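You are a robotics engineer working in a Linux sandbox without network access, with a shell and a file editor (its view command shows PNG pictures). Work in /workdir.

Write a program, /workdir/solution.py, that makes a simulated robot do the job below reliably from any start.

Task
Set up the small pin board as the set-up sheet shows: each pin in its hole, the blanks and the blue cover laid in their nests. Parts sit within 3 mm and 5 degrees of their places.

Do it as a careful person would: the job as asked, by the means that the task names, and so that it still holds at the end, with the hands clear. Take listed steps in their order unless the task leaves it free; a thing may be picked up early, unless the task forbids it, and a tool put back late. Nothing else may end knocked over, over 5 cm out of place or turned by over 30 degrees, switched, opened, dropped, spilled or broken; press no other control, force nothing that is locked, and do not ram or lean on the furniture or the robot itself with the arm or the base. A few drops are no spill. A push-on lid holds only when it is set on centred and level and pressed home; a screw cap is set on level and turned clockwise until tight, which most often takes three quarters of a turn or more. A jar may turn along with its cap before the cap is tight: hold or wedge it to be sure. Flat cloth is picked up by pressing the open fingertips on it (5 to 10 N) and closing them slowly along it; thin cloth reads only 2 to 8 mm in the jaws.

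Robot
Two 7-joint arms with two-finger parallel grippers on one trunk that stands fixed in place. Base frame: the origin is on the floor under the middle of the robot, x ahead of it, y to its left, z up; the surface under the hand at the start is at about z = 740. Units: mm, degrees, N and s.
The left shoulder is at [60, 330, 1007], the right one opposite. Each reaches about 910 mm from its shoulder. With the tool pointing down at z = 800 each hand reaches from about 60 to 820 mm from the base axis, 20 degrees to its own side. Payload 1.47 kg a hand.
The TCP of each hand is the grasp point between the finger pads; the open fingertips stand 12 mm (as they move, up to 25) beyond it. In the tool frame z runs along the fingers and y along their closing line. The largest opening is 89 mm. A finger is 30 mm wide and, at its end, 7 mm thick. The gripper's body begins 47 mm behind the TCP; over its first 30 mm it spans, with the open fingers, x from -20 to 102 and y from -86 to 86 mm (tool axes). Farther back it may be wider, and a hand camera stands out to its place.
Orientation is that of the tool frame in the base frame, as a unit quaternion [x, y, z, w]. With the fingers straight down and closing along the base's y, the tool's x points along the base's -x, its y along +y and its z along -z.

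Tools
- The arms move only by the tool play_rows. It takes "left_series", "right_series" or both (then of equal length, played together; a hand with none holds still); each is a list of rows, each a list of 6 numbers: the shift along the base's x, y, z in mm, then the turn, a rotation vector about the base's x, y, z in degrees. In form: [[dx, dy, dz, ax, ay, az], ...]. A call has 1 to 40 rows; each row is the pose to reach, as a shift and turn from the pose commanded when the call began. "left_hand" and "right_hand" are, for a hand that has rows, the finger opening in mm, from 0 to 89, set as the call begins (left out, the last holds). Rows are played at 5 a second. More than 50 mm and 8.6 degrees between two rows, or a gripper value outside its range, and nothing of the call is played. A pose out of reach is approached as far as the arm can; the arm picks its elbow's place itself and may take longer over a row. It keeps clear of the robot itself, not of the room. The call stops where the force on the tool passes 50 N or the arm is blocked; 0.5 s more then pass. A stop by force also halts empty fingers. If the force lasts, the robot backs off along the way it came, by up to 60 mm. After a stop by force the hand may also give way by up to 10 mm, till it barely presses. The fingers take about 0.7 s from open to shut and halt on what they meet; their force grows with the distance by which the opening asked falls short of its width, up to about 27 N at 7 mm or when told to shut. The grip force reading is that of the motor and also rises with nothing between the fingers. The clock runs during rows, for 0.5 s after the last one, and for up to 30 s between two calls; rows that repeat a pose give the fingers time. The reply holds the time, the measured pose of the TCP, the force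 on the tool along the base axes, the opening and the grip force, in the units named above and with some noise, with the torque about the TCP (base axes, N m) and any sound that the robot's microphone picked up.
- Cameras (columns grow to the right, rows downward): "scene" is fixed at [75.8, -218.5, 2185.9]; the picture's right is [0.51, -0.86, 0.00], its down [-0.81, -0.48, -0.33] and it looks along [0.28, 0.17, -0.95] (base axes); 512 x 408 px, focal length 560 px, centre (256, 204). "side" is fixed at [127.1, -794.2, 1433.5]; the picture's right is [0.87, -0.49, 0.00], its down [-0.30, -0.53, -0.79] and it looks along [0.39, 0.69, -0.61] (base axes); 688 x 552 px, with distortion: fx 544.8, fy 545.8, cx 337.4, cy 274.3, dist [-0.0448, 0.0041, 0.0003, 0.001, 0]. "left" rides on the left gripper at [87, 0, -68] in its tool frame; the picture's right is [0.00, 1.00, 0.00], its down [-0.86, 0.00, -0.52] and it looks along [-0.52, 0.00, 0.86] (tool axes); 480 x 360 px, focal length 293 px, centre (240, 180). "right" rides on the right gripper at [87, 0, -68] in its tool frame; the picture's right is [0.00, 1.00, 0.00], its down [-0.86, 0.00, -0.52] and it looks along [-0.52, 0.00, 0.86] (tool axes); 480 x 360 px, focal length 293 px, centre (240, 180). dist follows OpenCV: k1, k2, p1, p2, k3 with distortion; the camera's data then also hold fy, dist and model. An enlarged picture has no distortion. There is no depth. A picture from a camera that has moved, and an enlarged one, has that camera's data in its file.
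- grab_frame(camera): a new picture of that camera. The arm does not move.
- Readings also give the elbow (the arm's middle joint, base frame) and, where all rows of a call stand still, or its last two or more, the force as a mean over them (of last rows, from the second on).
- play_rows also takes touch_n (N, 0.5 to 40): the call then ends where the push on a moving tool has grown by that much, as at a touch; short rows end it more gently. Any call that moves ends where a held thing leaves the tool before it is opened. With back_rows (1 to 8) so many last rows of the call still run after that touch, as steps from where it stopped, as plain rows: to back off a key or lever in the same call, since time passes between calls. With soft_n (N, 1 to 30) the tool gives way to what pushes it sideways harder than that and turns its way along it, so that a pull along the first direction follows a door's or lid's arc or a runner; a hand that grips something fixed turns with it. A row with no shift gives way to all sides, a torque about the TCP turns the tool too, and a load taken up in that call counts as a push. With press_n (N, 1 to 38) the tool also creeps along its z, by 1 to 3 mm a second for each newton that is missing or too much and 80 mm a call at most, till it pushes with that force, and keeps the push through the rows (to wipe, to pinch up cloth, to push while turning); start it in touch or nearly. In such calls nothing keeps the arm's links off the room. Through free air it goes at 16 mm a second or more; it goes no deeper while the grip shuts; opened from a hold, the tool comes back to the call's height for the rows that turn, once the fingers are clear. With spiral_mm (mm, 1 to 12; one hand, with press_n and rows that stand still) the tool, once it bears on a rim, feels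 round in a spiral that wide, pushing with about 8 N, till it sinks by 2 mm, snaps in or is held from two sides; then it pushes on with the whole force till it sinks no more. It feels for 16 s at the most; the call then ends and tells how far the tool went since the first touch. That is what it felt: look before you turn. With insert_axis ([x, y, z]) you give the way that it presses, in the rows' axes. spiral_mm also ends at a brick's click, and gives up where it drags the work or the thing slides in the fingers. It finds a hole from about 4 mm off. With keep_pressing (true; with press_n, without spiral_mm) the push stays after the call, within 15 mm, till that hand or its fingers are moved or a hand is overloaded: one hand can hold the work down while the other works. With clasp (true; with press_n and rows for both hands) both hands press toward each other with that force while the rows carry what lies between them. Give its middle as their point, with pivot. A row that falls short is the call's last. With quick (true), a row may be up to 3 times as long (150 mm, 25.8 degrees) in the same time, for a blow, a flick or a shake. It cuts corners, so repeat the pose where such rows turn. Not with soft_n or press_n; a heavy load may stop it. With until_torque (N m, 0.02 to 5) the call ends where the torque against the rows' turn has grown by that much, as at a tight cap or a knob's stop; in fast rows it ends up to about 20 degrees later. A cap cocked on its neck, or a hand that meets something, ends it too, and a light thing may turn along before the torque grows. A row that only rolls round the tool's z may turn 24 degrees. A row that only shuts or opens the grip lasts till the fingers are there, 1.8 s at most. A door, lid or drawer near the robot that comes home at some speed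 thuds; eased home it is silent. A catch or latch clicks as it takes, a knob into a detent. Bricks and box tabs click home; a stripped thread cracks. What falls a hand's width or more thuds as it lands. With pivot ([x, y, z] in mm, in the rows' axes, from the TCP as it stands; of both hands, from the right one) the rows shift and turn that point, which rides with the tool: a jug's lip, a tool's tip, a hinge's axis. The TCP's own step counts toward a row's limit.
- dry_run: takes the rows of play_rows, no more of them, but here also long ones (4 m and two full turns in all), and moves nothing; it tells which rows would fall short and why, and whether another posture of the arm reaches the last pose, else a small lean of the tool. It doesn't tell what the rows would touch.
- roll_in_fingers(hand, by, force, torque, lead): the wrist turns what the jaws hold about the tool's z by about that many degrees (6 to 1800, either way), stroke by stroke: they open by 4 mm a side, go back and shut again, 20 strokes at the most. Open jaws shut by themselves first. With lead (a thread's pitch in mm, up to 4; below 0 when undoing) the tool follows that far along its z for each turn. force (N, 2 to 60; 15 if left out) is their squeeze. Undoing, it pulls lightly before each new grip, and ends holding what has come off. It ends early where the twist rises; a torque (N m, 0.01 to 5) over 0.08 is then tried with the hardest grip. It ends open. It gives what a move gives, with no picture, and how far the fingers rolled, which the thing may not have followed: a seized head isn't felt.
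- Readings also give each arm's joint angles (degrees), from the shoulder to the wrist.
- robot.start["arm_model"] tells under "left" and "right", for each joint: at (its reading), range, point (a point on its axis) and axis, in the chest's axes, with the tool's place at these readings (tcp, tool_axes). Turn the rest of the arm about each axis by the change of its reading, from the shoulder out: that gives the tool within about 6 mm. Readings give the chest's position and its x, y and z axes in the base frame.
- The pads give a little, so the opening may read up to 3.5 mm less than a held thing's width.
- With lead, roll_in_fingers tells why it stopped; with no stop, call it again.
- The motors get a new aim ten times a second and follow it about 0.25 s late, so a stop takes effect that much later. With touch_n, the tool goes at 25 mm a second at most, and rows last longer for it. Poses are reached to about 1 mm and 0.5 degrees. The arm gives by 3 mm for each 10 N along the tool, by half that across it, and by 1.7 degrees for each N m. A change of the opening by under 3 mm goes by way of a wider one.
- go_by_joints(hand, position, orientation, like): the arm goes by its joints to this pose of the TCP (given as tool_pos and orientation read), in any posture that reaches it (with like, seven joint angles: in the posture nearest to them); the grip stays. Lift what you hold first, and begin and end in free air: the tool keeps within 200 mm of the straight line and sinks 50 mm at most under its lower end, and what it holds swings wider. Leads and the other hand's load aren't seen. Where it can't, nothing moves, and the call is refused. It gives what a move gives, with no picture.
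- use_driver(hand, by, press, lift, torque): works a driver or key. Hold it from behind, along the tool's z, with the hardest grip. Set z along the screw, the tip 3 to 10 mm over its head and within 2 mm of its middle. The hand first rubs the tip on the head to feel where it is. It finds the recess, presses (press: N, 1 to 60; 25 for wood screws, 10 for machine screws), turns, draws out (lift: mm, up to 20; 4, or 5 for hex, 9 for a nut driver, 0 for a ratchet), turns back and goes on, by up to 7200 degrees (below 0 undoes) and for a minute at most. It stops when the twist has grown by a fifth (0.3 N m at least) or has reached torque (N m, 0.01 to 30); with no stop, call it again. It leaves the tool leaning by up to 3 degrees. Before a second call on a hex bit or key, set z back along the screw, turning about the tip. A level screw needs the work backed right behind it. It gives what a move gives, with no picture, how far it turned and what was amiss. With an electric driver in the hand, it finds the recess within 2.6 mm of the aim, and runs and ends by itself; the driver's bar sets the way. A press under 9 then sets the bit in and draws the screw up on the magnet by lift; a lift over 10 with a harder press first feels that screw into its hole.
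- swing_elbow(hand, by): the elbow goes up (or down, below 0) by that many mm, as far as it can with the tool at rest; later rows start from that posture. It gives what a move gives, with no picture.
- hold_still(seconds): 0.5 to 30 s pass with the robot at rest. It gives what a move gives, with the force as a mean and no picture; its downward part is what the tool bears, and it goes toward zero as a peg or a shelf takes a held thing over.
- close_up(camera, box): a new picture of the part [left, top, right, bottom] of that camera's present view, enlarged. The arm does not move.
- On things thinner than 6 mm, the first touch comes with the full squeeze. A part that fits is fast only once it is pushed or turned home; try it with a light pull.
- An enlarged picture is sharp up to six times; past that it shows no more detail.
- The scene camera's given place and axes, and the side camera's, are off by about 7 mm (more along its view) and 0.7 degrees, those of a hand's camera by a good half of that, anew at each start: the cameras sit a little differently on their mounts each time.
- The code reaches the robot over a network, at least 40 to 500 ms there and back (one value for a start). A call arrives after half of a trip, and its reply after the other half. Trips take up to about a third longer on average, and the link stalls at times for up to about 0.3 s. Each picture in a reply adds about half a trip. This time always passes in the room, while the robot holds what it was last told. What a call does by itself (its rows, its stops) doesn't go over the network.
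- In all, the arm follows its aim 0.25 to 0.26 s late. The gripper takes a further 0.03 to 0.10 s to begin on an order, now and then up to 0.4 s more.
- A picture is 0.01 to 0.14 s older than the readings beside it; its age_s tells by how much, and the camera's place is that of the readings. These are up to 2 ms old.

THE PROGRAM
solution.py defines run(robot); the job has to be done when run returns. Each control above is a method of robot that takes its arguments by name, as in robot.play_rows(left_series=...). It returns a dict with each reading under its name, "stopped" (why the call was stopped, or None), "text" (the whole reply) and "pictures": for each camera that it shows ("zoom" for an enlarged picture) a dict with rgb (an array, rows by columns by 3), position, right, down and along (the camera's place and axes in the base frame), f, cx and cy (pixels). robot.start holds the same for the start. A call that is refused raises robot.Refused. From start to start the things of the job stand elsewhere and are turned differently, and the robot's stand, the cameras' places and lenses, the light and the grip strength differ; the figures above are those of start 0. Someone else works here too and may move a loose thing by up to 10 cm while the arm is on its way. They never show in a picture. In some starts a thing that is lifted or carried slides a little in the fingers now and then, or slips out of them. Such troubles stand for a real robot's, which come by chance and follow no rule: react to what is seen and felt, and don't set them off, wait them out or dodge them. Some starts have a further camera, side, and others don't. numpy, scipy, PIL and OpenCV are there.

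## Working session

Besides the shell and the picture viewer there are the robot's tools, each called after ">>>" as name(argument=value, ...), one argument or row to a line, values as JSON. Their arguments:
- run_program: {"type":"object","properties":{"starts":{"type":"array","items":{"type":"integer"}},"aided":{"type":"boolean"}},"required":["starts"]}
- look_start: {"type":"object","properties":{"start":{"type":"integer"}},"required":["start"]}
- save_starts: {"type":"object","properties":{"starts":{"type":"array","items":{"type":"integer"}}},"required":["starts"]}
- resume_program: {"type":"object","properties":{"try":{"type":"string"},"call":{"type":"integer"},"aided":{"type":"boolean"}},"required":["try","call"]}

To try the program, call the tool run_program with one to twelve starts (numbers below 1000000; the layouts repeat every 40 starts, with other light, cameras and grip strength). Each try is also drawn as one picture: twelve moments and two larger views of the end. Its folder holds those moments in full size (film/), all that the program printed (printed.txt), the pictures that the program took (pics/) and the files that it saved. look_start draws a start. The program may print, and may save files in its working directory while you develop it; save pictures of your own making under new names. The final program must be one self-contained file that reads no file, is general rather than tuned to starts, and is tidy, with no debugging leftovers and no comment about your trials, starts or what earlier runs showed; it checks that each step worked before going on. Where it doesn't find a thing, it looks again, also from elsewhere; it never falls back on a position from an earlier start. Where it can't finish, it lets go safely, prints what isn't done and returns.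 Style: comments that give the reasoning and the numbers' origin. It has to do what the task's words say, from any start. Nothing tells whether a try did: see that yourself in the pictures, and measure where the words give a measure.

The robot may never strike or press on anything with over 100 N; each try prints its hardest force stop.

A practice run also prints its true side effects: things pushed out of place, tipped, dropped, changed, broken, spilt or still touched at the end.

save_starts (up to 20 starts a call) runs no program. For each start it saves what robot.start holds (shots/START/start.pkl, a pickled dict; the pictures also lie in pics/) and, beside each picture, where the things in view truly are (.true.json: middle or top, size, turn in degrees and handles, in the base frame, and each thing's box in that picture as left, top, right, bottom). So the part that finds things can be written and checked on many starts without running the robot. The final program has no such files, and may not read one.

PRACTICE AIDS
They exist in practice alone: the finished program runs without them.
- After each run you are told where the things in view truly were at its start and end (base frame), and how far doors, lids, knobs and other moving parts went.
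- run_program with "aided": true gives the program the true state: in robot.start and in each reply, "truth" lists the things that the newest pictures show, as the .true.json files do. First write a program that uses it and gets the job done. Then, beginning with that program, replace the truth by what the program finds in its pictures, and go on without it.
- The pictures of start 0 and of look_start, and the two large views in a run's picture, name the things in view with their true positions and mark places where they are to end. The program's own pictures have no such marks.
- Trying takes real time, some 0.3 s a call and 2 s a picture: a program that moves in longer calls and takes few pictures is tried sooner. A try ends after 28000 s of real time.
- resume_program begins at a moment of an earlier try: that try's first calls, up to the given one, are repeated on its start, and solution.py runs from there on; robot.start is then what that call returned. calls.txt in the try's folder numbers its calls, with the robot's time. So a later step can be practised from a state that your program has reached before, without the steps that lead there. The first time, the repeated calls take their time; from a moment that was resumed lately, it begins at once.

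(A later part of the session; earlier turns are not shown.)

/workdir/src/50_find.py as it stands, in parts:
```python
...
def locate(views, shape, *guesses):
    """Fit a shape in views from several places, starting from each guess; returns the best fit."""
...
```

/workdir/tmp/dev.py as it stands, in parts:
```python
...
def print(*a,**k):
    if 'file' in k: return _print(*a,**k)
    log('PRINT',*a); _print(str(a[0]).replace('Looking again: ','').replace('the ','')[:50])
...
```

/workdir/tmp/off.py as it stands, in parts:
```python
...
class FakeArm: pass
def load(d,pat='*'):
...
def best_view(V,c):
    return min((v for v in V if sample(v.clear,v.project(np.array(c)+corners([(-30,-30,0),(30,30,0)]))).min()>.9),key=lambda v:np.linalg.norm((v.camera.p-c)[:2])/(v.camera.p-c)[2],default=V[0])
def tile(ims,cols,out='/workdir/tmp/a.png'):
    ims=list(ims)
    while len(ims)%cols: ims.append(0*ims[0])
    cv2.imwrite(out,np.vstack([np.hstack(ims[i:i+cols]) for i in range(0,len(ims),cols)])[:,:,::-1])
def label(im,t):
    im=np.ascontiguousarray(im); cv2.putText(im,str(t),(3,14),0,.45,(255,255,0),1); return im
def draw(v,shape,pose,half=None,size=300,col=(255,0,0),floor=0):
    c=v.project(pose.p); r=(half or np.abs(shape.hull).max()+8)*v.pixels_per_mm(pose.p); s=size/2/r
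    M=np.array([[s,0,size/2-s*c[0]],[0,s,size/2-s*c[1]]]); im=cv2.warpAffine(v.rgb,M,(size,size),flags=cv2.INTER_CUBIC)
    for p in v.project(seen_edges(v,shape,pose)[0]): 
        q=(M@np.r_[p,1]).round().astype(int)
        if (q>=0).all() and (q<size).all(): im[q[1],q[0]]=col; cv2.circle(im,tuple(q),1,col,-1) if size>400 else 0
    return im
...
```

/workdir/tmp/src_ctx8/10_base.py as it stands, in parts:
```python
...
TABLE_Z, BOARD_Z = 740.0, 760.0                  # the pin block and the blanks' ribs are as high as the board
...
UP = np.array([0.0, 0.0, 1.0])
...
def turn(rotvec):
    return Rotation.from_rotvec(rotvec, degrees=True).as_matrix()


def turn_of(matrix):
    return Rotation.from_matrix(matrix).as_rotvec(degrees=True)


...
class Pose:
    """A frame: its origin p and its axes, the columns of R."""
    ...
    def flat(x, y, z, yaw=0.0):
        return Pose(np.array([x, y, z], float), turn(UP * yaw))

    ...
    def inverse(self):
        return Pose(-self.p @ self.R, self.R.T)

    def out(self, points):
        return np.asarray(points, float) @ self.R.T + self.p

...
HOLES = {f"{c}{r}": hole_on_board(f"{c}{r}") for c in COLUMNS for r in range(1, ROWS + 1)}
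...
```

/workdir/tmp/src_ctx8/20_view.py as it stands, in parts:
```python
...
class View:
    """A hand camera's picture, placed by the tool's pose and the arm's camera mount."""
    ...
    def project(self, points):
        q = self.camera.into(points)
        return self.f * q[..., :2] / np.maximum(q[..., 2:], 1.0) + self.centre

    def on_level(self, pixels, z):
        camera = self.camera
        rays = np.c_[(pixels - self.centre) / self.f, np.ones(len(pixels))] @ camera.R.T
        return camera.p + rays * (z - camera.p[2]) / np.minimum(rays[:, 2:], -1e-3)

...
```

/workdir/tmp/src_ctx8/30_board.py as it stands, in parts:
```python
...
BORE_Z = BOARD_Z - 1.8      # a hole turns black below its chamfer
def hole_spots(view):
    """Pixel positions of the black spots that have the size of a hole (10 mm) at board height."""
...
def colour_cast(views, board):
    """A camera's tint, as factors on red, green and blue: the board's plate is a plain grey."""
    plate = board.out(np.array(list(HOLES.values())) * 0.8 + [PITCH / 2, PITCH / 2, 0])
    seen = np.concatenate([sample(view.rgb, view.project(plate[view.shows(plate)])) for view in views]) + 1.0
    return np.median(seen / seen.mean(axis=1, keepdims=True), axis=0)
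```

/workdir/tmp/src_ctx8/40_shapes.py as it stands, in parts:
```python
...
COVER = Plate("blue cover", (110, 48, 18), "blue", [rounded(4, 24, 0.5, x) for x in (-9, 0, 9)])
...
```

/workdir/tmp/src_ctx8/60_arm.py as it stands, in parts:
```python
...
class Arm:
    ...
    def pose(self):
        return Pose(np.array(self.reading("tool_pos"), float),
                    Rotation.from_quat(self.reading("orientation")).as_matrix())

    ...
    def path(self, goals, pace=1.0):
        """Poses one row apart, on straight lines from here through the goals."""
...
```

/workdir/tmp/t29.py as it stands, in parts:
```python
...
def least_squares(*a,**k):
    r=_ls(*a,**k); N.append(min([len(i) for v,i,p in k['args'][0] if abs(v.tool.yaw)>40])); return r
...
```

>>> run_program(
  starts=[200,201,202,203,204,205,206,207,208,209,210,211],
)

```text
start 200: the program ran to its end; ended at 828 s after 526 calls; force stops 0; side effects: none; picture: runs/032_start200/film.png
truly, at the start (base frame, mm): nest pin middle [271.0, 190.0, 771.0], turned -67.0 degrees; nest pin middle [335.0, 78.0, 771.0], turned 125.0 degrees; nest pin middle [509.0, 329.0, 771.0], turned -116.0 degrees; nest pin middle [478.0, 410.0, 771.0], turned -98.0 degrees; nest pin middle [394.0, 146.0, 767.0], turned 12.0 degrees; nest pin middle [295.0, 70.0, 771.0], turned 46.0 degrees; nest pin middle [317.0, 397.0, 748.0], turned 0.0 degrees; nest pin middle [601.0, 394.0, 771.0], turned 75.0 degrees; nest pin middle [606.0, 200.0, 771.0], turned -119.0 degrees; nest pin middle [268.0, 242.0, 771.0], turned -102.0 degrees; nest pin middle [634.0, -7.0, 771.0], turned -42.0 degrees; strip blank middle [389.0, -435.0, 761.0], turned -72.0 degrees; strip blank middle [542.0, -387.0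, 761.0], turned -72.0 degrees; notched blank middle [465.0, -411.0, 761.0], turned -72.0 degrees; notched blank middle [618.0, -362.0, 761.0], turned -72.0 degrees; pierced blank middle [572.0, 291.0, 761.0], turned -89.0 degrees
truly, at the end (base frame, mm): nest pin middle [571.0, -178.0, 778.0], turned -73.0 degrees; nest pin middle [571.0, -114.0, 778.0], turned 119.0 degrees; nest pin middle [443.0, 78.0, 778.0], turned -152.0 degrees; nest pin middle [411.0, 111.0, 778.0], turned -112.0 degrees; nest pin middle [571.0, 78.0, 778.0], turned 176.0 degrees; nest pin middle [539.0, -82.0, 778.0], turned 51.0 degrees; nest pin middle [539.0, 110.0, 778.0], turned -12.0 degrees; nest pin middle [571.0, 14.0, 778.0], turned 81.0 degrees; nest pin middle [443.0, 14.0, 778.0], turned -112.0 degrees; nest pin middle [411.0, -82.0, 778.0], turned -103.0 degrees; nest pin middle [411.0, -178.0, 778.0], turned -41.0 degrees; strip blank middle [538.0, 42.0, 763.0], turned 90.0 degrees; strip blank middle [539.0, 42.0, 761.0], turned 89.0 degrees; notched blank middle [539.0, -142.0, 763.0], turned -90.0 degrees; notched blank middle [539.0, -142.0, 761.0], turned -90.0 degrees; pierced blank middle [412.0, -130.0, 761.0], turned -90.0 degrees
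The board is set up.

start 201: the program ran to its end; ended at 800 s after 480 calls; force stops 0; side effects: none; picture: runs/032_start201/film.png
truly, at the start (base frame, mm): nest pin middle [368.0, 496.0, 771.0], turned 56.0 degrees; nest pin middle [218.0, 300.0, 771.0], turned 29.0 degrees; nest pin middle [536.0, 393.0, 771.0], turned 73.0 degrees; nest pin middle [254.0, 64.0, 771.0], turned -153.0 degrees; nest pin middle [235.0, 144.0, 771.0], turned 53.0 degrees; nest pin middle [537.0, 333.0, 771.0], turned 91.0 degrees; nest pin middle [434.0, 178.0, 771.0], turned 171.0 degrees; nest pin middle [336.0, 171.0, 767.0], turned 10.0 degrees; nest pin middle [611.0, 335.0, 771.0], turned -1.0 degrees; nest pin middle [509.0, 201.0, 771.0], turned 44.0 degrees; nest pin middle [285.0, 118.0, 771.0], turned -112.0 degrees; strip blank middle [332.0, -411.0, 761.0], turned -72.0 degrees; strip blank middle [484.0, -363.0, 761.0], turned -72.0 degrees; notched blank middle [408.0, -387.0, 761.0], turned -72.0 degrees; notched blank middle [560.0, -338.0, 761.0], turned -72.0 degrees; pierced blank middle [574.0, 228.0, 761.0], turned -86.0 degrees
truly, at the end (base frame, mm): nest pin middle [521.0, 78.0, 778.0], turned 50.0 degrees; nest pin middle [361.0, -178.0, 778.0], turned 35.0 degrees; nest pin middle [521.0, 14.0, 778.0], turned 74.0 degrees; nest pin middle [489.0, -82.0, 778.0], turned -153.0 degrees; nest pin middle [521.0, -178.0, 778.0], turned 47.0 degrees; nest pin middle [393.0, 78.0, 778.0], turned 61.0 degrees; nest pin middle [361.0, -82.0, 778.0], turned 165.0 degrees; nest pin middle [489.0, 110.0, 778.0], turned 49.0 degrees; nest pin middle [361.0, 110.0, 778.0], turned -24.0 degrees; nest pin middle [393.0, 14.0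, 778.0], turned 49.0 degrees; nest pin middle [521.0, -114.0, 778.0], turned -118.0 degrees; strip blank middle [489.0, 42.0, 763.0], turned 90.0 degrees; strip blank middle [489.0, 42.0, 761.0], turned 89.0 degrees; notched blank middle [489.0, -142.0, 763.0], turned -90.0 degrees; notched blank middle [489.0, -142.0, 761.0], turned -90.0 degrees; pierced blank middle [362.0, -131.0, 761.0], turned -90.0 degrees
The board is set up.

start 202: the program ran to its end; ended at 800 s after 478 calls; force stops 0; side effects: none; picture: runs/032_start202/film.png
truly, at the start (base frame, mm): nest pin middle [368.0, 32.0, 771.0], turned -168.0 degrees; nest pin middle [404.0, 58.0, 771.0], turned -94.0 degrees; nest pin middle [521.0, 258.0, 771.0], turned -84.0 degrees; nest pin middle [696.0, -29.0, 771.0], turned 111.0 degrees; nest pin middle [389.0, -97.0, 771.0], turned 80.0 degrees; nest pin middle [334.0, -16.0, 771.0], turned 148.0 degrees; nest pin middle [619.0, 291.0, 771.0], turned 82.0 degrees; nest pin middle [385.0, -159.0, 771.0], turned 50.0 degrees; nest pin middle [344.0, -63.0, 771.0], turned 5.0 degrees; nest pin middle [425.0, 308.0, 771.0], turned 175.0 degrees; nest pin middle [387.0, 326.0, 771.0], turned -5.0 degrees; strip blank middle [357.0, -473.0, 761.0], turned -76.0 degrees; strip blank middle [512.0, -435.0, 761.0], turned -76.0 degrees; notched blank middle [435.0, -454.0, 761.0], turned -76.0 degrees; notched blank middle [590.0, -416.0, 761.0], turned -76.0 degrees; pierced blank middle [639.0, 153.0, 761.0], turned -91.0 degrees
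truly, at the end (base frame, mm): nest pin middle [461.0, -278.0, 778.0], turned -162.0 degrees; nest pin middle [493.0, -86.0, 778.0], turned -94.0 degrees; nest pin middle [621.0, -22.0, 778.0], turned -86.0 degrees; nest pin middle [493.0, -22.0, 778.0], turned 102.0 degrees; nest pin middle [621.0, -278.0, 778.0], turned 74.0 degrees; nest pin middle [461.0, -182.0, 778.0], turned 153.0 degrees; nest pin middle [589.0, 10.0, 778.0], turned 88.0 degrees; nest pin middle [589.0, -182.0, 778.0], turned 45.0 degrees; nest pin middle [621.0, -214.0, 778.0], turned 11.0 degrees; nest pin middle [621.0, -86.0, 778.0], turned 169.0 degrees; nest pin middle [461.0, 11.0, 778.0], turned -16.0 degrees; strip blank middle [589.0, -59.0, 763.0], turned 89.0 degrees; strip blank middle [589.0, -58.0, 761.0], turned 90.0 degrees; notched blank middle [588.0, -243.0, 763.0], turned -90.0 degrees; notched blank middle [589.0, -243.0, 761.0], turned -91.0 degrees; pierced blank middle [461.0, -230.0, 761.0], turned -90.0 degrees
The board is set up.

start 203: the program ran to its end; ended at 987 s after 600 calls; force stops 0; side effects: none; picture: runs/032_start203/film.png
truly, at the start (base frame, mm): nest pin middle [235.0, 87.0, 771.0], turned 101.0 degrees; nest pin middle [213.0, 38.0, 771.0], turned 2.0 degrees; nest pin middle [224.0, 189.0, 771.0], turned 134.0 degrees; nest pin middle [282.0, 456.0, 771.0], turned -117.0 degrees; nest pin middle [220.0, 305.0, 771.0], turned -54.0 degrees; nest pin middle [514.0, 231.0, 771.0], turned -48.0 degrees; nest pin middle [337.0, 494.0, 771.0], turned 14.0 degrees; nest pin middle [584.0, 110.0, 771.0], turned 155.0 degrees; nest pin middle [222.0, 448.0, 771.0], turned 97.0 degrees; nest pin middle [447.0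, 219.0, 771.0], turned -111.0 degrees; nest pin middle [423.0, 265.0, 771.0], turned 12.0 degrees; strip blank middle [282.0, -348.0, 761.0], turned -84.0 degrees; strip blank middle [441.0, -331.0, 761.0], turned -84.0 degrees; notched blank middle [362.0, -339.0, 761.0], turned -84.0 degrees; notched blank middle [521.0, -322.0, 761.0], turned -84.0 degrees; pierced blank middle [564.0, 357.0, 761.0], turned -94.0 degrees
truly, at the end (base frame, mm): nest pin middle [521.0, -64.0, 778.0], turned 101.0 degrees; nest pin middle [489.0, -32.0, 778.0], turned 3.0 degrees; nest pin middle [521.0, -128.0, 778.0], turned 133.0 degrees; nest pin middle [521.0, 128.0, 778.0], turned -111.0 degrees; nest pin middle [361.0, -32.0, 778.0], turned -48.0 degrees; nest pin middle [361.0, 161.0, 778.0], turned -65.0 degrees; nest pin middle [489.0, 160.0, 778.0], turned 5.0 degrees; nest pin middle [393.0, 64.0, 778.0], turned 132.0 degrees; nest pin middle [521.0, 64.0, 778.0], turned 103.0 degrees; nest pin middle [361.0, -128.0, 778.0], turned 156.0 degrees; nest pin middle [393.0, 128.0, 778.0], turned -11.0 degrees; strip blank middle [488.0, 92.0, 763.0], turned -91.0 degrees; strip blank middle [489.0, 92.0, 761.0], turned -90.0 degrees; notched blank middle [489.0, -92.0, 763.0], turned -90.0 degrees; notched blank middle [489.0, -92.0, 761.0], turned -90.0 degrees; pierced blank middle [360.0, -80.0, 761.0], turned -90.0 degrees
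Looking again: the pin is not where it was
Looking again: the notched blank has slid too far to be set down
The board is set up.

start 204: the program ran to its end; ended at 1109 s after 617 calls; force stops 0; side effects: none; picture: runs/032_start204/film.png
truly, at the start (base frame, mm): nest pin middle [579.0, 266.0, 771.0], turned -88.0 degrees; nest pin middle [510.0, 356.0, 771.0], turned -155.0 degrees; nest pin middle [362.0, 348.0, 771.0], turned -139.0 degrees; nest pin middle [362.0, -195.0, 771.0], turned 24.0 degrees; nest pin middle [389.0, -15.0, 771.0], turned 56.0 degrees; nest pin middle [663.0, 192.0, 771.0], turned 170.0 degrees; nest pin middle [640.0, 263.0, 771.0], turned 58.0 degrees; nest pin middle [427.0, 315.0, 771.0], turned 85.0 degrees; nest pin middle [527.0, 125.0, 771.0], turned 99.0 degrees; nest pin middle [530.0, 312.0, 771.0], turned 138.0 degrees; nest pin middle [660.0, 13.0, 771.0], turned 3.0 degrees; strip blank middle [370.0, -399.0, 761.0], turned -108.0 degrees; strip blank middle [522.0, -448.0, 761.0], turned -108.0 degrees; notched blank middle [446.0, -423.0, 761.0], turned -108.0 degrees; notched blank middle [598.0, -473.0, 761.0], turned -108.0 degrees; pierced blank middle [593.0, 161.0, 761.0], turned -88.0 degrees
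truly, at the end (base frame, mm): nest pin middle [493.0, -22.0, 778.0], turned -76.0 degrees; nest pin middle [621.0, -22.0, 778.0], turned -147.0 degrees; nest pin middle [461.0, -278.0, 778.0], turned -145.0 degrees; nest pin middle [589.0, -182.0, 778.0], turned -89.0 degrees; nest pin middle [621.0, -214.0, 778.0], turned 64.0 degrees; nest pin middle [621.0, -86.0, 778.0], turned 176.0 degrees; nest pin middle [589.0, 10.0, 778.0], turned 52.0 degrees; nest pin middle [493.0, -86.0, 778.0], turned 79.0 degrees; nest pin middle [621.0, -278.0, 778.0], turned 104.0 degrees; nest pin middle [461.0, 11.0, 778.0], turned 124.0 degrees; nest pin middle [461.0, -182.0, 778.0], turned -3.0 degrees; strip blank middle [588.0, -58.0, 763.0], turned -90.0 degrees; strip blank middle [589.0, -59.0, 761.0], turned -90.0 degrees; notched blank middle [589.0, -243.0, 763.0], turned -90.0 degrees; notched blank middle [589.0, -242.0, 761.0], turned -90.0 degrees; pierced blank middle [461.0, -231.0, 761.0], turned -90.0 degrees
Looking again: the pin slipped out of the fingers
Looking again: the pin slipped out of the fingers
The board is set up.

start 205: the program ran to its end; ended at 930 s after 485 calls; force stops 0; side effects: none; picture: runs/032_start205/film.png
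truly, at the start (base frame, mm): nest pin middle [283.0, 414.0, 771.0], turned -167.0 degrees; nest pin middle [475.0, 179.0, 771.0], turned -26.0 degrees; nest pin middle [292.0, -43.0, 771.0], turned -21.0 degrees; nest pin middle [280.0, 136.0, 771.0], turned 18.0 degrees; nest pin middle [447.0, 409.0, 771.0], turned 169.0 degrees; nest pin middle [639.0, 119.0, 771.0], turned -123.0 degrees; nest pin middle [324.0, 142.0, 771.0], turned -93.0 degrees; nest pin middle [338.0, -14.0, 771.0], turned -48.0 degrees; nest pin middle [636.0, 160.0, 771.0], turned 4.0 degrees; nest pin middle [549.0, 156.0, 771.0], turned -42.0 degrees; nest pin middle [652.0, 287.0, 771.0], turned -7.0 degrees; strip blank middle [337.0, -402.0, 761.0], turned -98.0 degrees; strip blank middle [496.0, -425.0, 761.0], turned -98.0 degrees; notched blank middle [417.0, -413.0, 761.0], turned -98.0 degrees; notched blank middle [575.0, -436.0, 761.0], turned -98.0 degrees; pierced blank middle [566.0, 251.0, 761.0], turned -89.0 degrees
truly, at the end (base frame, mm): nest pin middle [571.0, 14.0, 778.0], turned -132.0 degrees; nest pin middle [411.0, -178.0, 778.0], turned -20.0 degrees; nest pin middle [539.0, -82.0, 778.0], turned -11.0 degrees; nest pin middle [571.0, -178.0, 778.0], turned 16.0 degrees; nest pin middle [571.0, 78.0, 778.0], turned 170.0 degrees; nest pin middle [443.0, 78.0, 778.0], turned -159.0 degrees; nest pin middle [411.0, -82.0, 778.0], turned -114.0 degrees; nest pin middle [571.0, -114.0, 778.0], turned -43.0 degrees; nest pin middle [411.0, 111.0, 778.0], turned -30.0 degrees; nest pin middle [443.0, 14.0, 778.0], turned -47.0 degrees; nest pin middle [539.0, 110.0, 778.0], turned -7.0 degrees; strip blank middle [539.0, 41.0, 763.0], turned -91.0 degrees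; strip blank middle [539.0, 41.0, 761.0], turned -90.0 degrees; notched blank middle [539.0, -143.0, 763.0], turned -90.0 degrees; notched blank middle [539.0, -143.0, 761.0], turned -90.0 degrees; pierced blank middle [411.0, -130.0, 761.0], turned -90.0 degrees
The board is set up.

start 206: the program ran to its end; ended at 825 s after 485 calls; force stops 0; side effects: none; picture: runs/032_start206/film.png
truly, at the start (base frame, mm): nest pin middle [320.0, 49.0, 771.0], turned 90.0 degrees; nest pin middle [328.0, 247.0, 771.0], turned -56.0 degrees; nest pin middle [468.0, 390.0, 771.0], turned 169.0 degrees; nest pin middle [569.0, 315.0, 771.0], turned 67.0 degrees; nest pin middle [348.0, 375.0, 771.0], turned -50.0 degrees; nest pin middle [511.0, 372.0, 771.0], turned -172.0 degrees; nest pin middle [358.0, -23.0, 771.0], turned -144.0 degrees; nest pin middle [358.0, 76.0, 771.0], turned 166.0 degrees; nest pin middle [516.0, 307.0, 771.0], turned -3.0 degrees; nest pin middle [429.0, 28.0, 778.0], turned -143.0 degrees; nest pin middle [690.0, 90.0, 771.0], turned 45.0 degrees; strip blank middle [407.0, -422.0, 761.0], turned -107.0 degrees; strip blank middle [560.0, -467.0, 761.0], turned -107.0 degrees; notched blank middle [483.0, -444.0, 761.0], turned -107.0 degrees; notched blank middle [637.0, -490.0, 761.0], turned -107.0 degrees; pierced blank middle [637.0, 189.0, 761.0], turned -93.0 degrees
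truly, at the end (base frame, mm): nest pin middle [621.0, -164.0, 778.0], turned 91.0 degrees; nest pin middle [461.0, -228.0, 778.0], turned -50.0 degrees; nest pin middle [621.0, 28.0, 778.0], turned 177.0 degrees; nest pin middle [621.0, -36.0, 778.0], turned 66.0 degrees; nest pin middle [493.0, 28.0, 778.0], turned -74.0 degrees; nest pin middle [589.0, 60.0, 778.0], turned -171.0 degrees; nest pin middle [589.0, -132.0, 778.0], turned -150.0 degrees; nest pin middle [621.0, -228.0, 778.0], turned 167.0 degrees; nest pin middle [461.0, 61.0, 778.0], turned -24.0 degrees; nest pin middle [461.0, -132.0, 778.0], turned -137.0 degrees; nest pin middle [493.0, -36.0, 778.0], turned 47.0 degrees; strip blank middle [589.0, -9.0, 761.0], turned -90.0 degrees; strip blank middle [589.0, -9.0, 763.0], turned -90.0 degrees; notched blank middle [589.0, -192.0, 761.0], turned -90.0 degrees; notched blank middle [589.0, -192.0, 763.0], turned -90.0 degrees; pierced blank middle [462.0, -180.0, 761.0], turned -90.0 degrees
The board is set up.

start 207: the program ran to its end; ended at 900 s after 517 calls; force stops 0; side effects: none; picture: runs/032_start207/film.png
truly, at the start (base frame, mm): nest pin middle [610.0, 393.0, 771.0], turned -106.0 degrees; nest pin middle [337.0, 465.0, 771.0], turned 30.0 degrees; nest pin middle [214.0, 19.0, 771.0], turned 41.0 degrees; nest pin middle [616.0, 249.0, 771.0], turned 168.0 degrees; nest pin middle [424.0, 189.0, 771.0], turned -133.0 degrees; nest pin middle [229.0, 253.0, 771.0], turned -31.0 degrees; nest pin middle [599.0, 206.0, 771.0], turned 85.0 degrees; nest pin middle [244.0, 151.0, 771.0], turned 17.0 degrees; nest pin middle [359.0, 145.0, 767.0], turned 37.0 degrees; nest pin middle [460.0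, 191.0, 771.0], turned 16.0 degrees; nest pin middle [261.0, 70.0, 771.0], turned -35.0 degrees; strip blank middle [311.0, -414.0, 761.0], turned -83.0 degrees; strip blank middle [470.0, -393.0, 761.0], turned -83.0 degrees; notched blank middle [390.0, -403.0, 761.0], turned -83.0 degrees; notched blank middle [549.0, -382.0, 761.0], turned -83.0 degrees; pierced blank middle [530.0, 270.0, 761.0], turned -90.0 degrees
truly, at the end (base frame, mm): nest pin middle [521.0, 78.0, 778.0], turned -101.0 degrees; nest pin middle [521.0, 14.0, 778.0], turned 11.0 degrees; nest pin middle [489.0, -82.0, 778.0], turned 40.0 degrees; nest pin middle [361.0, 111.0, 778.0], turned 147.0 degrees; nest pin middle [361.0, -178.0, 778.0], turned -134.0 degrees; nest pin middle [361.0, -82.0, 778.0], turned -25.0 degrees; nest pin middle [393.0, 78.0, 778.0], turned 46.0 degrees; nest pin middle [521.0, -178.0, 778.0], turned 15.0 degrees; nest pin middle [489.0, 110.0, 778.0], turned 123.0 degrees; nest pin middle [393.0, 14.0, 778.0], turned 16.0 degrees; nest pin middle [521.0, -114.0, 778.0], turned -35.0 degrees; strip blank middle [489.0, 41.0, 763.0], turned 90.0 degrees; strip blank middle [489.0, 42.0, 761.0], turned 90.0 degrees; notched blank middle [489.0, -142.0, 763.0], turned -90.0 degrees; notched blank middle [489.0, -143.0, 761.0], turned -90.0 degrees; pierced blank middle [361.0, -130.0, 761.0], turned -90.0 degrees
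The board is set up.

start 208: the program ran to its end; ended at 1770 s after 1006 calls; force stops 0; side effects: pn pin g6 on the floor; picture: runs/032_start208/film.png
truly, at the start (base frame, mm): nest pin middle [266.0, -90.0, 771.0], turned 141.0 degrees; nest pin middle [312.0, 26.0, 771.0], turned 3.0 degrees; nest pin middle [437.0, 428.0, 771.0], turned -130.0 degrees; nest pin middle [637.0, -42.0, 771.0], turned 45.0 degrees; nest pin middle [270.0, 298.0, 771.0], turned 111.0 degrees; nest pin middle [353.0, 377.0, 771.0], turned -1.0 degrees; nest pin middle [544.0, 337.0, 771.0], turned -45.0 degrees; nest pin middle [496.0, 117.0, 771.0], turned -177.0 degrees; nest pin middle [483.0, 301.0, 771.0], turned 109.0 degrees; nest pin middle [615.0, 60.0, 771.0], turned 143.0 degrees; nest pin middle [315.0, 69.0, 771.0], turned -88.0 degrees; strip blank middle [374.0, -383.0, 761.0], turned -104.0 degrees; strip blank middle [529.0, -422.0, 761.0], turned -104.0 degrees; notched blank middle [452.0, -403.0, 761.0], turned -104.0 degrees; notched blank middle [607.0, -442.0, 761.0], turned -104.0 degrees; pierced blank middle [575.0, 244.0, 761.0], turned -80.0 degrees
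truly, at the end (base frame, mm): nest pin middle [539.0, -132.0, 778.0], turned 147.0 degrees; nest pin middle [571.0, -164.0, 778.0], turned 24.0 degrees; nest pin middle [539.0, 60.0, 778.0], turned -124.0 degrees; nest pin middle [443.0, -36.0, 778.0], turned 39.0 degrees; nest pin middle [443.0, 28.0, 778.0], turned 111.0 degrees; nest pin middle [798.0, 470.0, 8.0], turned -131.0 degrees; nest pin middle [571.0, 28.0, 778.0], turned -34.0 degrees; nest pin middle [411.0, -132.0, 778.0], turned -171.0 degrees; nest pin middle [571.0, -36.0, 778.0], turned 115.0 degrees; nest pin middle [411.0, 60.0, 778.0], turned 149.0 degrees; nest pin middle [571.0, -228.0, 778.0], turned -88.0 degrees; strip blank middle [374.0, -383.0, 761.0], turned -104.0 degrees; strip blank middle [529.0, -422.0, 761.0], turned -104.0 degrees; notched blank middle [452.0, -403.0, 761.0], turned -104.0 degrees; notched blank middle [607.0, -442.0, 761.0], turned -104.0 degrees; pierced blank middle [575.0, 244.0, 761.0], turned -80.0 degrees
Looking again: the pin slipped out of the fingers
Looking again: the pin is not where it was
Looking again: the pin is not where it was
Looking again: the pin is not where it was
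Looking again: no way found to place the pin in J2
Looking again: the pin is not where it was
Looking again: the pin is not where it was
Looking again: no way found to place the pin in J2
Looking again: no way found to place the pin in J2
Looking again: the pin is not where it was
Looking again: no way found to place the pin in J2
Looking again: the pin is not where it was
Looking again: no way found to place the pin in J2
Looking again: no way found to place the pin in J2
Looking again: the pin is not where it was
Looking again: the pin is not where it was
Looking again: no way found to place the pin in J2
Not done: pin in J2, strip blank, second strip blank, notched blank, second notched blank, pierced blank, blue cover

start 209: the program ran to its end; ended at 961 s after 591 calls; force stops 0; side effects: none; picture: runs/032_start209/film.png
truly, at the start (base frame, mm): nest pin middle [220.0, -89.0, 771.0], turned -38.0 degrees; nest pin middle [268.0, 132.0, 771.0], turned 38.0 degrees; nest pin middle [583.0, 191.0, 771.0], turned 170.0 degrees; nest pin middle [224.0, 264.0, 748.0], turned -99.0 degrees; nest pin middle [225.0, 327.0, 771.0], turned -147.0 degrees; nest pin middle [361.0, 46.0, 778.0], turned 24.0 degrees; nest pin middle [543.0, 361.0, 771.0], turned -41.0 degrees; nest pin middle [259.0, -222.0, 771.0], turned 139.0 degrees; nest pin middle [402.0, 431.0, 771.0], turned 176.0 degrees; nest pin middle [486.0, 375.0, 771.0], turned 109.0 degrees; nest pin middle [433.0, 182.0, 748.0], turned 88.0 degrees; strip blank middle [247.0, -340.0, 761.0], turned -98.0 degrees; strip blank middle [405.0, -362.0, 761.0], turned -98.0 degrees; notched blank middle [326.0, -351.0, 761.0], turned -98.0 degrees; notched blank middle [485.0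, -373.0, 761.0], turned -98.0 degrees; pierced blank middle [514.0, 258.0, 761.0], turned -87.0 degrees
truly, at the end (base frame, mm): nest pin middle [521.0, -114.0, 778.0], turned -45.0 degrees; nest pin middle [361.0, -82.0, 778.0], turned 44.0 degrees; nest pin middle [393.0, 14.0, 778.0], turned 164.0 degrees; nest pin middle [489.0, 110.0, 778.0], turned 101.0 degrees; nest pin middle [361.0, -178.0, 778.0], turned -141.0 degrees; nest pin middle [521.0, -178.0, 778.0], turned 17.0 degrees; nest pin middle [521.0, 14.0, 778.0], turned -35.0 degrees; nest pin middle [489.0, -82.0, 778.0], turned 146.0 degrees; nest pin middle [361.0, 111.0, 778.0], turned 165.0 degrees; nest pin middle [393.0, 78.0, 778.0], turned 85.0 degrees; nest pin middle [521.0, 78.0, 778.0], turned 125.0 degrees; strip blank middle [489.0, 42.0, 763.0], turned -91.0 degrees; strip blank middle [489.0, 42.0, 761.0], turned -90.0 degrees; notched blank middle [488.0, -142.0, 763.0], turned -90.0 degrees; notched blank middle [489.0, -143.0, 761.0], turned -90.0 degrees; pierced blank middle [362.0, -129.0, 761.0], turned -90.0 degrees
The board is set up.

start 210: the program ran to its end; ended at 959 s after 556 calls; force stops 0; side effects: none; picture: runs/032_start210/film.png
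truly, at the start (base frame, mm): nest pin middle [360.0, -47.0, 771.0], turned -128.0 degrees; nest pin middle [346.0, -88.0, 771.0], turned 65.0 degrees; nest pin middle [337.0, 9.0, 771.0], turned -71.0 degrees; nest pin middle [561.0, 106.0, 771.0], turned -116.0 degrees; nest pin middle [319.0, 95.0, 771.0], turned 55.0 degrees; nest pin middle [314.0, 306.0, 771.0], turned -175.0 degrees; nest pin middle [358.0, -146.0, 771.0], turned -145.0 degrees; nest pin middle [418.0, 352.0, 771.0], turned 130.0 degrees; nest pin middle [683.0, 36.0, 748.0], turned 114.0 degrees; nest pin middle [630.0, 105.0, 771.0], turned -138.0 degrees; nest pin middle [399.0, 52.0, 771.0], turned 122.0 degrees; strip blank middle [355.0, -405.0, 761.0], turned -93.0 degrees; strip blank middle [514.0, -414.0, 761.0], turned -93.0 degrees; notched blank middle [434.0, -410.0, 761.0], turned -93.0 degrees; notched blank middle [594.0, -418.0, 761.0], turned -93.0 degrees; pierced blank middle [642.0, 205.0, 761.0], turned -75.0 degrees
truly, at the end (base frame, mm): nest pin middle [621.0, -278.0, 778.0], turned -134.0 degrees; nest pin middle [621.0, -214.0, 778.0], turned 64.0 degrees; nest pin middle [461.0, -182.0, 778.0], turned -71.0 degrees; nest pin middle [493.0, -22.0, 778.0], turned -142.0 degrees; nest pin middle [461.0, -278.0, 778.0], turned 61.0 degrees; nest pin middle [461.0, 11.0, 778.0], turned 169.0 degrees; nest pin middle [589.0, -182.0, 778.0], turned -138.0 degrees; nest pin middle [621.0, -22.0, 778.0], turned 131.0 degrees; nest pin middle [589.0, 10.0, 778.0], turned -63.0 degrees; nest pin middle [621.0, -86.0, 778.0], turned -136.0 degrees; nest pin middle [493.0, -86.0, 778.0], turned 124.0 degrees; strip blank middle [589.0, -59.0, 763.0], turned -91.0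 degrees; strip blank middle [589.0, -58.0, 761.0], turned -90.0 degrees; notched blank middle [589.0, -243.0, 763.0], turned -90.0 degrees; notched blank middle [588.0, -243.0, 761.0], turned -90.0 degrees; pierced blank middle [462.0, -231.0, 761.0], turned -90.0 degrees
Looking again: the fingers missed the pin
The board is set up.

start 211: the program ran to its end; ended at 1090 s after 555 calls; force stops 0; side effects: none; picture: runs/032_start211/film.png
truly, at the start (base frame, mm): nest pin middle [269.0, 141.0, 771.0], turned 174.0 degrees; nest pin middle [315.0, 81.0, 748.0], turned 88.0 degrees; nest pin middle [296.0, -14.0, 771.0], turned -148.0 degrees; nest pin middle [613.0, 196.0, 771.0], turned 68.0 degrees; nest pin middle [472.0, 185.0, 771.0], turned 78.0 degrees; nest pin middle [485.0, 479.0, 771.0], turned -136.0 degrees; nest pin middle [363.0, 424.0, 771.0], turned -76.0 degrees; nest pin middle [640.0, 107.0, 771.0], turned 12.0 degrees; nest pin middle [324.0, 446.0, 771.0], turned -61.0 degrees; nest pin middle [634.0, 281.0, 771.0], turned 155.0 degrees; nest pin middle [333.0, 17.0, 771.0], turned -90.0 degrees; strip blank middle [312.0, -403.0, 761.0], turned -78.0 degrees; strip blank middle [468.0, -370.0, 761.0], turned -78.0 degrees; notched blank middle [390.0, -386.0, 761.0], turned -78.0 degrees; notched blank middle [546.0, -353.0, 761.0], turned -78.0 degrees; pierced blank middle [575.0, 294.0, 761.0], turned -94.0 degrees
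truly, at the end (base frame, mm): nest pin middle [571.0, -178.0, 778.0], turned 174.0 degrees; nest pin middle [539.0, 110.0, 778.0], turned -11.0 degrees; nest pin middle [539.0, -82.0, 778.0], turned -142.0 degrees; nest pin middle [443.0, 14.0, 778.0], turned 74.0 degrees; nest pin middle [411.0, -82.0, 778.0], turned 73.0 degrees; nest pin middle [571.0, 78.0, 778.0], turned -136.0 degrees; nest pin middle [443.0, 78.0, 778.0], turned -76.0 degrees; nest pin middle [411.0, -178.0, 778.0], turned 18.0 degrees; nest pin middle [411.0, 110.0, 778.0], turned -56.0 degrees; nest pin middle [571.0, 14.0, 778.0], turned 148.0 degrees; nest pin middle [571.0, -114.0, 778.0], turned -92.0 degrees; strip blank middle [539.0, 42.0, 763.0], turned 90.0 degrees; strip blank middle [539.0, 41.0, 761.0], turned 90.0 degrees; notched blank middle [539.0, -143.0, 763.0], turned -90.0 degrees; notched blank middle [539.0, -143.0, 761.0], turned -90.0 degrees; pierced blank middle [411.0, -131.0, 761.0], turned -90.0 degrees
Looking again: the blue cover slipped out of the fingers
The board is set up.
```

```bash
cd /workdir; cp solution.py tmp/solution_032.py; ls runs/032_start208 runs/032_start208/film; ls runs/032_start208/pics | wc -l; ls runs/032_start200/pics | tail -12; cat runs/032_start200/pics/$(ls runs/032_start200/pics | grep json | tail -1); grep -n -i "left the tool" -B6 -A3 runs/032_start208/calls.txt | cut -c1-260 | head -40; cat tmp/off.py
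```

```text
runs/032_start208:
calls.txt
film
film.png
pics
printed.txt
solution.py

runs/032_start208/film:
00_0s.png
01_42s.png
02_86s.png
03_167s.png
04_246s.png
05_365s.png
06_566s.png
07_811s.png
08_1074s.png
09_1305s.png
10_1538s.png
11_1770s.png
650
552_zoom.json
552_zoom.png
560_zoom.json
560_zoom.png
563_left.json
563_left.png
565_left.json
565_left.png
567_left.json
567_left.png
569_left.json
569_left.png
{"position": [454.3, -97.6, 1057.9], "right": [0.0005, -1.0, -0.0011], "down": [-0.9923, -0.0006, 0.1242], "along": [-0.1242, 0.001, -0.9923], "f": 293.4, "cx": 240.0, "cy": 180.0, "age_s": 0.025}import glob,pickle,os,time,sys,numpy as np,cv2
for f in sorted(glob.glob('/workdir/src/*.py')): exec(compile(open(f).read(),f,'exec'))
np.set_printoptions(suppress=True,precision=2,linewidth=200)
class FakeArm: pass
def load(d,pat='*'):
    arms={}; V={}
    fs=sorted(glob.glob(d+'/'+pat+'.pkl'))
    for f in fs:
        p=pickle.load(open(f,'rb'))
        if not isinstance(p,dict) or 'arm' not in p: continue
        if 'png' in p: p['rgb']=cv2.imdecode(p['png'],1)
        a=arms.setdefault(p['arm'],FakeArm()); a.name=p['arm']; a.pose=Pose(p['p'],p['R']); a.opening=p['opening']; a.given_mount=Pose(*p['gm'])
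        if not hasattr(a,'mount') or not np.allclose(p['m'][0],p['gm'][0]): a.mount=Pose(*p['m'])
        a.cast=p.get('cast',np.ones(3))
        v=View(p,a); v.truth=p.get('truth'); v.name=os.path.basename(f)[:-4]; V[v.name]=v
    return V
def ortho(v,c,z,half=(100,100),s=2,yaw=-90):
    u,w=np.meshgrid(np.arange(-half[0],half[0],1/s),np.arange(half[1],-half[1],-1/s))
    return sample(v.rgb,v.project(Pose.flat(c[0],c[1],z,yaw).out(np.stack([u,w,0*u],-1))))
def best_view(V,c):
    return min((v for v in V if sample(v.clear,v.project(np.array(c)+corners([(-30,-30,0),(30,30,0)]))).min()>.9),key=lambda v:np.linalg.norm((v.camera.p-c)[:2])/(v.camera.p-c)[2],default=V[0])
def tile(ims,cols,out='/workdir/tmp/a.png'):
    ims=list(ims)
    while len(ims)%cols: ims.append(0*ims[0])
    cv2.imwrite(out,np.vstack([np.hstack(ims[i:i+cols]) for i in range(0,len(ims),cols)])[:,:,::-1])
def label(im,t):
    im=np.ascontiguousarray(im); cv2.putText(im,str(t),(3,14),0,.45,(255,255,0),1); return im
def draw(v,shape,pose,half=None,size=300,col=(255,0,0),floor=0):
    c=v.project(pose.p); r=(half or np.abs(shape.hull).max()+8)*v.pixels_per_mm(pose.p); s=size/2/r
    M=np.array([[s,0,size/2-s*c[0]],[0,s,size/2-s*c[1]]]); im=cv2.warpAffine(v.rgb,M,(size,size),flags=cv2.INTER_CUBIC)
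    for p in v.project(seen_edges(v,shape,pose)[0]): 
        q=(M@np.r_[p,1]).round().astype(int)
        if (q>=0).all() and (q<size).all(): im[q[1],q[0]]=col; cv2.circle(im,tuple(q),1,col,-1) if size>400 else 0
    return im
def loadcal(s):
    V=load(f'/workdir/runs/008_start{s}'); S=[V[f'v{i:02d}'] for i in range(17)]
    for v in S: v.arm.mount=v.arm.given_mount
    b=calibrate(S,find_board(S[4]) or find_board(S[2]))
    for a in {v.arm for v in S}: a.cast=colour_cast([v for v in S if v.arm is a],b)
    return V,S,b
DS=(0,4,9,17,23,24,26,36)
SH={x.name:x for x in (PIN,STRIP,NOTCHED,PIERCED,COVER,BOARD,BLOCK,RIB,SHEET)}
def fake_arms():
    out=[]
    for n,sd in (('left',1),('right',-1)):
        a=Arm.__new__(Arm); a.name=n; a.side=sd; a.shoulder=np.array([60,330.*sd,1007]); a.readings={n+'_tool_pos':[400,400*sd,1000],n+'_orientation':[1,0,0,0]}; out.append(a)
    return out
def fits(d):
    out=[]
    with open(d+'/fits.pk','rb') as f:
        while True:
            try: n,k,ts=pickle.load(f)
            except EOFError: return out
            out.append((n,k,[Thing(SH[a],Pose(p,R),m) for a,p,R,m in ts]))
def loadn(d,a,b):
    fs=[f'{d}/v{i:03d}.pkl' for i in range(a,b+1)]; last={}
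    for f in sorted(glob.glob(d+'/v*.pkl'))[::-1]:
        p=pickle.load(open(f,'rb')); last.setdefault(p['arm'],p)
        if len(last)==2: break
    out=[]
    for f in fs:
        p=pickle.load(open(f,'rb')); p['rgb']=cv2.imdecode(p['png'],1); a=FakeArm(); a.name=p['arm']; a.pose=Pose(p['p'],p['R']); a.opening=p['opening']
        a.mount=Pose(*last[a.name]['m']); a.cast=last[a.name]['cast']; v=View(p,a); v.truth=p['truth']; out.append(v)
    return out
def mosaic(views,z=762,x=(850,170),y=(560,-640),s=2.):
    xs,ys=np.meshgrid(np.arange(*x,-s),np.arange(*y,-s),indexing='ij'); P=np.stack([xs,ys,0*xs+z],-1)
    acc=np.zeros(P.shape,np.uint8); w=np.full(xs.shape,9.)
    for v in views:
        c=v.camera.p; r=np.hypot(xs-c[0],ys-c[1])/(c[2]-z); m=v.shows(P)&(r<w); acc[m]=sample(v.rgb,v.project(P))[m]; w[m]=r[m]
    return acc
CH={47:48,50:47,51:76,53:47,54:47,56:47,59:51,60:47}
```

View /workdir/runs/032_start208/film.png

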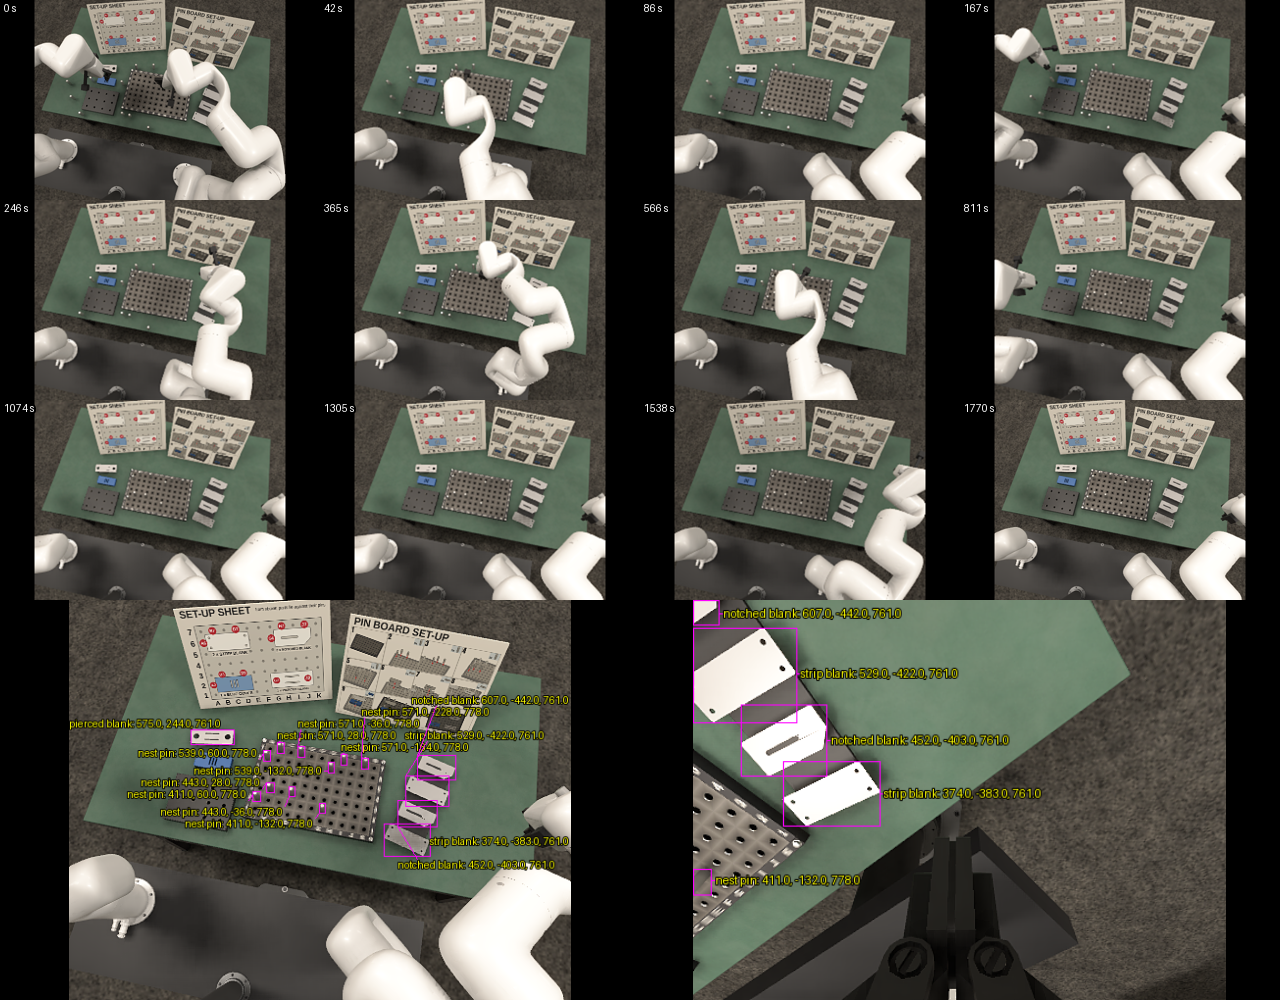

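```bash
cd /workdir && sed -n 85,135p runs/032_start208/calls.txt | cut -c1-200; ls runs/032_start208/pics | grep png | sed -n 20,75p | tr '\n' ' '
```

```text
85 165.9 s close_up
86 167.1 s play_rows
87 168.5 s play_rows
88 169.9 s play_rows
89 171.3 s play_rows
90 173.3 s play_rows
91 179.1 s play_rows
92 180.7 s play_rows
93 182.2 s play_rows
94 182.3 s close_up
95 183.5 s play_rows
96 184.5 s play_rows
97 185.5 s play_rows
98 186.5 s play_rows
99 187.5 s play_rows
100 188.5 s play_rows
101 189.5 s play_rows
102 191.8 s play_rows
103 209.4 s play_rows
104 211.3 s play_rows
105 212.7 s play_rows
106 213.8 s play_rows
107 215.4 s play_rows
108 215.5 s close_up
109 216.0 s dry_run
110 219.6 s play_rows
111 219.7 s close_up
112 220.8 s play_rows
113 222.2 s play_rows
114 223.7 s play_rows
115 224.7 s play_rows
116 226.3 s play_rows
117 228.3 s play_rows
118 230.6 s play_rows
119 232.2 s play_rows
120 233.2 s play_rows
121 233.3 s dry_run
122 237.3 s play_rows
123 240.6 s go_by_joints
124 243.8 s play_rows
125 243.9 s grab_frame
126 245.9 s play_rows
127 246.0 s grab_frame
128 248.1 s play_rows
129 248.2 s grab_frame
130 250.2 s play_rows
131 250.3 s grab_frame
132 252.4 s play_rows
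133 252.5 s grab_frame
134 254.5 s play_rows
135 254.6 s grab_frame
057_left.png 060_left.png 062_left.png 064_left.png 067_left.png 069_left.png 072_left.png 074_left.png 078_zoom.png 090_zoom.png 099_zoom.png 1001_left.png 1003_left.png 1005_left.png 1007_left.png 1009_left.png 1011_left.png 1017_zoom.png 1024_right.png 1026_right.png 1028_right.png 102_zoom.png 1031_right.png 1033_right.png 1035_right.png 1037_right.png 1039_right.png 1044_left.png 1046_left.png 1048_left.png 1050_left.png 1052_left.png 1054_left.png 1056_left.png 1058_left.png 113_zoom.png 129_zoom.png 132_zoom.png 148_right.png 151_right.png 153_right.png 155_right.png 157_right.png 159_right.png 161_right.png 163_right.png 169_left.png 171_left.png 173_left.png 175_left.png 178_left.png 180_left.png 182_left.png 184_left.png 188_zoom.png 200_zoom.png 
```

```bash
cd /workdir && cat > tmp/cov2.py <<'E'
# cov2.py run : clean runs - the cover's offset, from the last four pictures, each placed by the board's holes alone (PnP)
exec(open('/workdir/tmp/off.py').read())
import json
ims=[]
for d in sorted(glob.glob(f'/workdir/runs/{sys.argv[1]}_start*')):
    if 'The board is set up' not in open(d+'/printed.txt').read(): continue
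    fs=sorted(glob.glob(d+'/pics/*.png'),key=lambda f:int(os.path.basename(f).split('_')[0]))[-4:]
    V=[]
    for f in fs:
        j=json.load(open(f[:-4]+'.json')); j['rgb']=cv2.imread(f)[:,:,::-1].copy()
        cam=Pose(np.array(j['position']),turn(turn_of(np.column_stack([j['right'],j['down'],j['along']]))))
        a=FakeArm(); a.mount=Pose(np.array([86.5,0,-67.4]),turn(turn_of(np.array([[0,1,0],[-.857,0,-.515],[-.515,0,.857]]).T))); a.pose=cam@a.mount.inverse(); a.opening=0; a.cast=np.ones(3)
        V.append(View(j,a))
    bp=(np.mean([v.tool.p for v in V],axis=0)-[-30,25 if 'left' in fs[0] else -25,0]); b=Pose.flat(*(bp[:2]/25).round()*25,BOARD_Z,-90)
    P=b.out(np.array(list(HOLES.values()))+UP*(BORE_Z-BOARD_Z))
    for v in V:
        px=hole_spots(v)
        for lim in (12,6,2):
            g=np.linalg.norm(v.on_level(px,BORE_Z)[:,None]-P,axis=2); k=g.min(1)<lim; t0=v.tool
            def f(x):
                v.tool=t0@Pose(x[:3],turn(x[3:]/10)); return (v.project(P[g.argmin(1)[k]])-px[k]).ravel()
            r=least_squares(f,np.zeros(6),loss='soft_l1',f_scale=.4); f(r.x)
        v.arm.cast=colour_cast([v],b)
    due=Pose.flat(b.p[0]-64,b.p[1]+97,778,-90)
    t=locate(V,COVER,due); print(d.split('start')[1],b.p[:2],(t.pose.p-due.p).round(1),round(t.pose.yaw+90,1),round(t.merit,2))
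    ims.append(label(draw(best_view(V,due.p),COVER,due,half=75,size=260),d.split('start')[1]))
tile(ims,4)
E
python3 tmp/cov2.py 032
```

```text
200 [475. -50.] [-0.5  0.3  0. ] 0.6 0.73
201 [425. -50.] [-0.1  0.6  0. ] 0.5 0.73
202 [ 525. -150.] [-0.1  0.3  0. ] -0.2 0.72
203 [425.  -0.] [0.1 0.4 0. ] -0.5 0.74
204 [ 525. -150.] [-0.   0.5  0. ] -0.4 0.73
205 [475. -50.] [-0.4  0.6  0. ] 0.1 0.74
206 [ 525. -100.] [-0.   0.2  0. ] -0.1 0.72
207 [425. -50.] [-0.5  0.6  0. ] 0.2 0.73
209 [425. -50.] [0.5 0.5 0. ] 0.0 0.73
210 [ 525. -150.] [-0.1  0.5  0. ] -0.2 0.73
211 [475. -50.] [-0.9  0.6  0. ] 0.0 0.78
```

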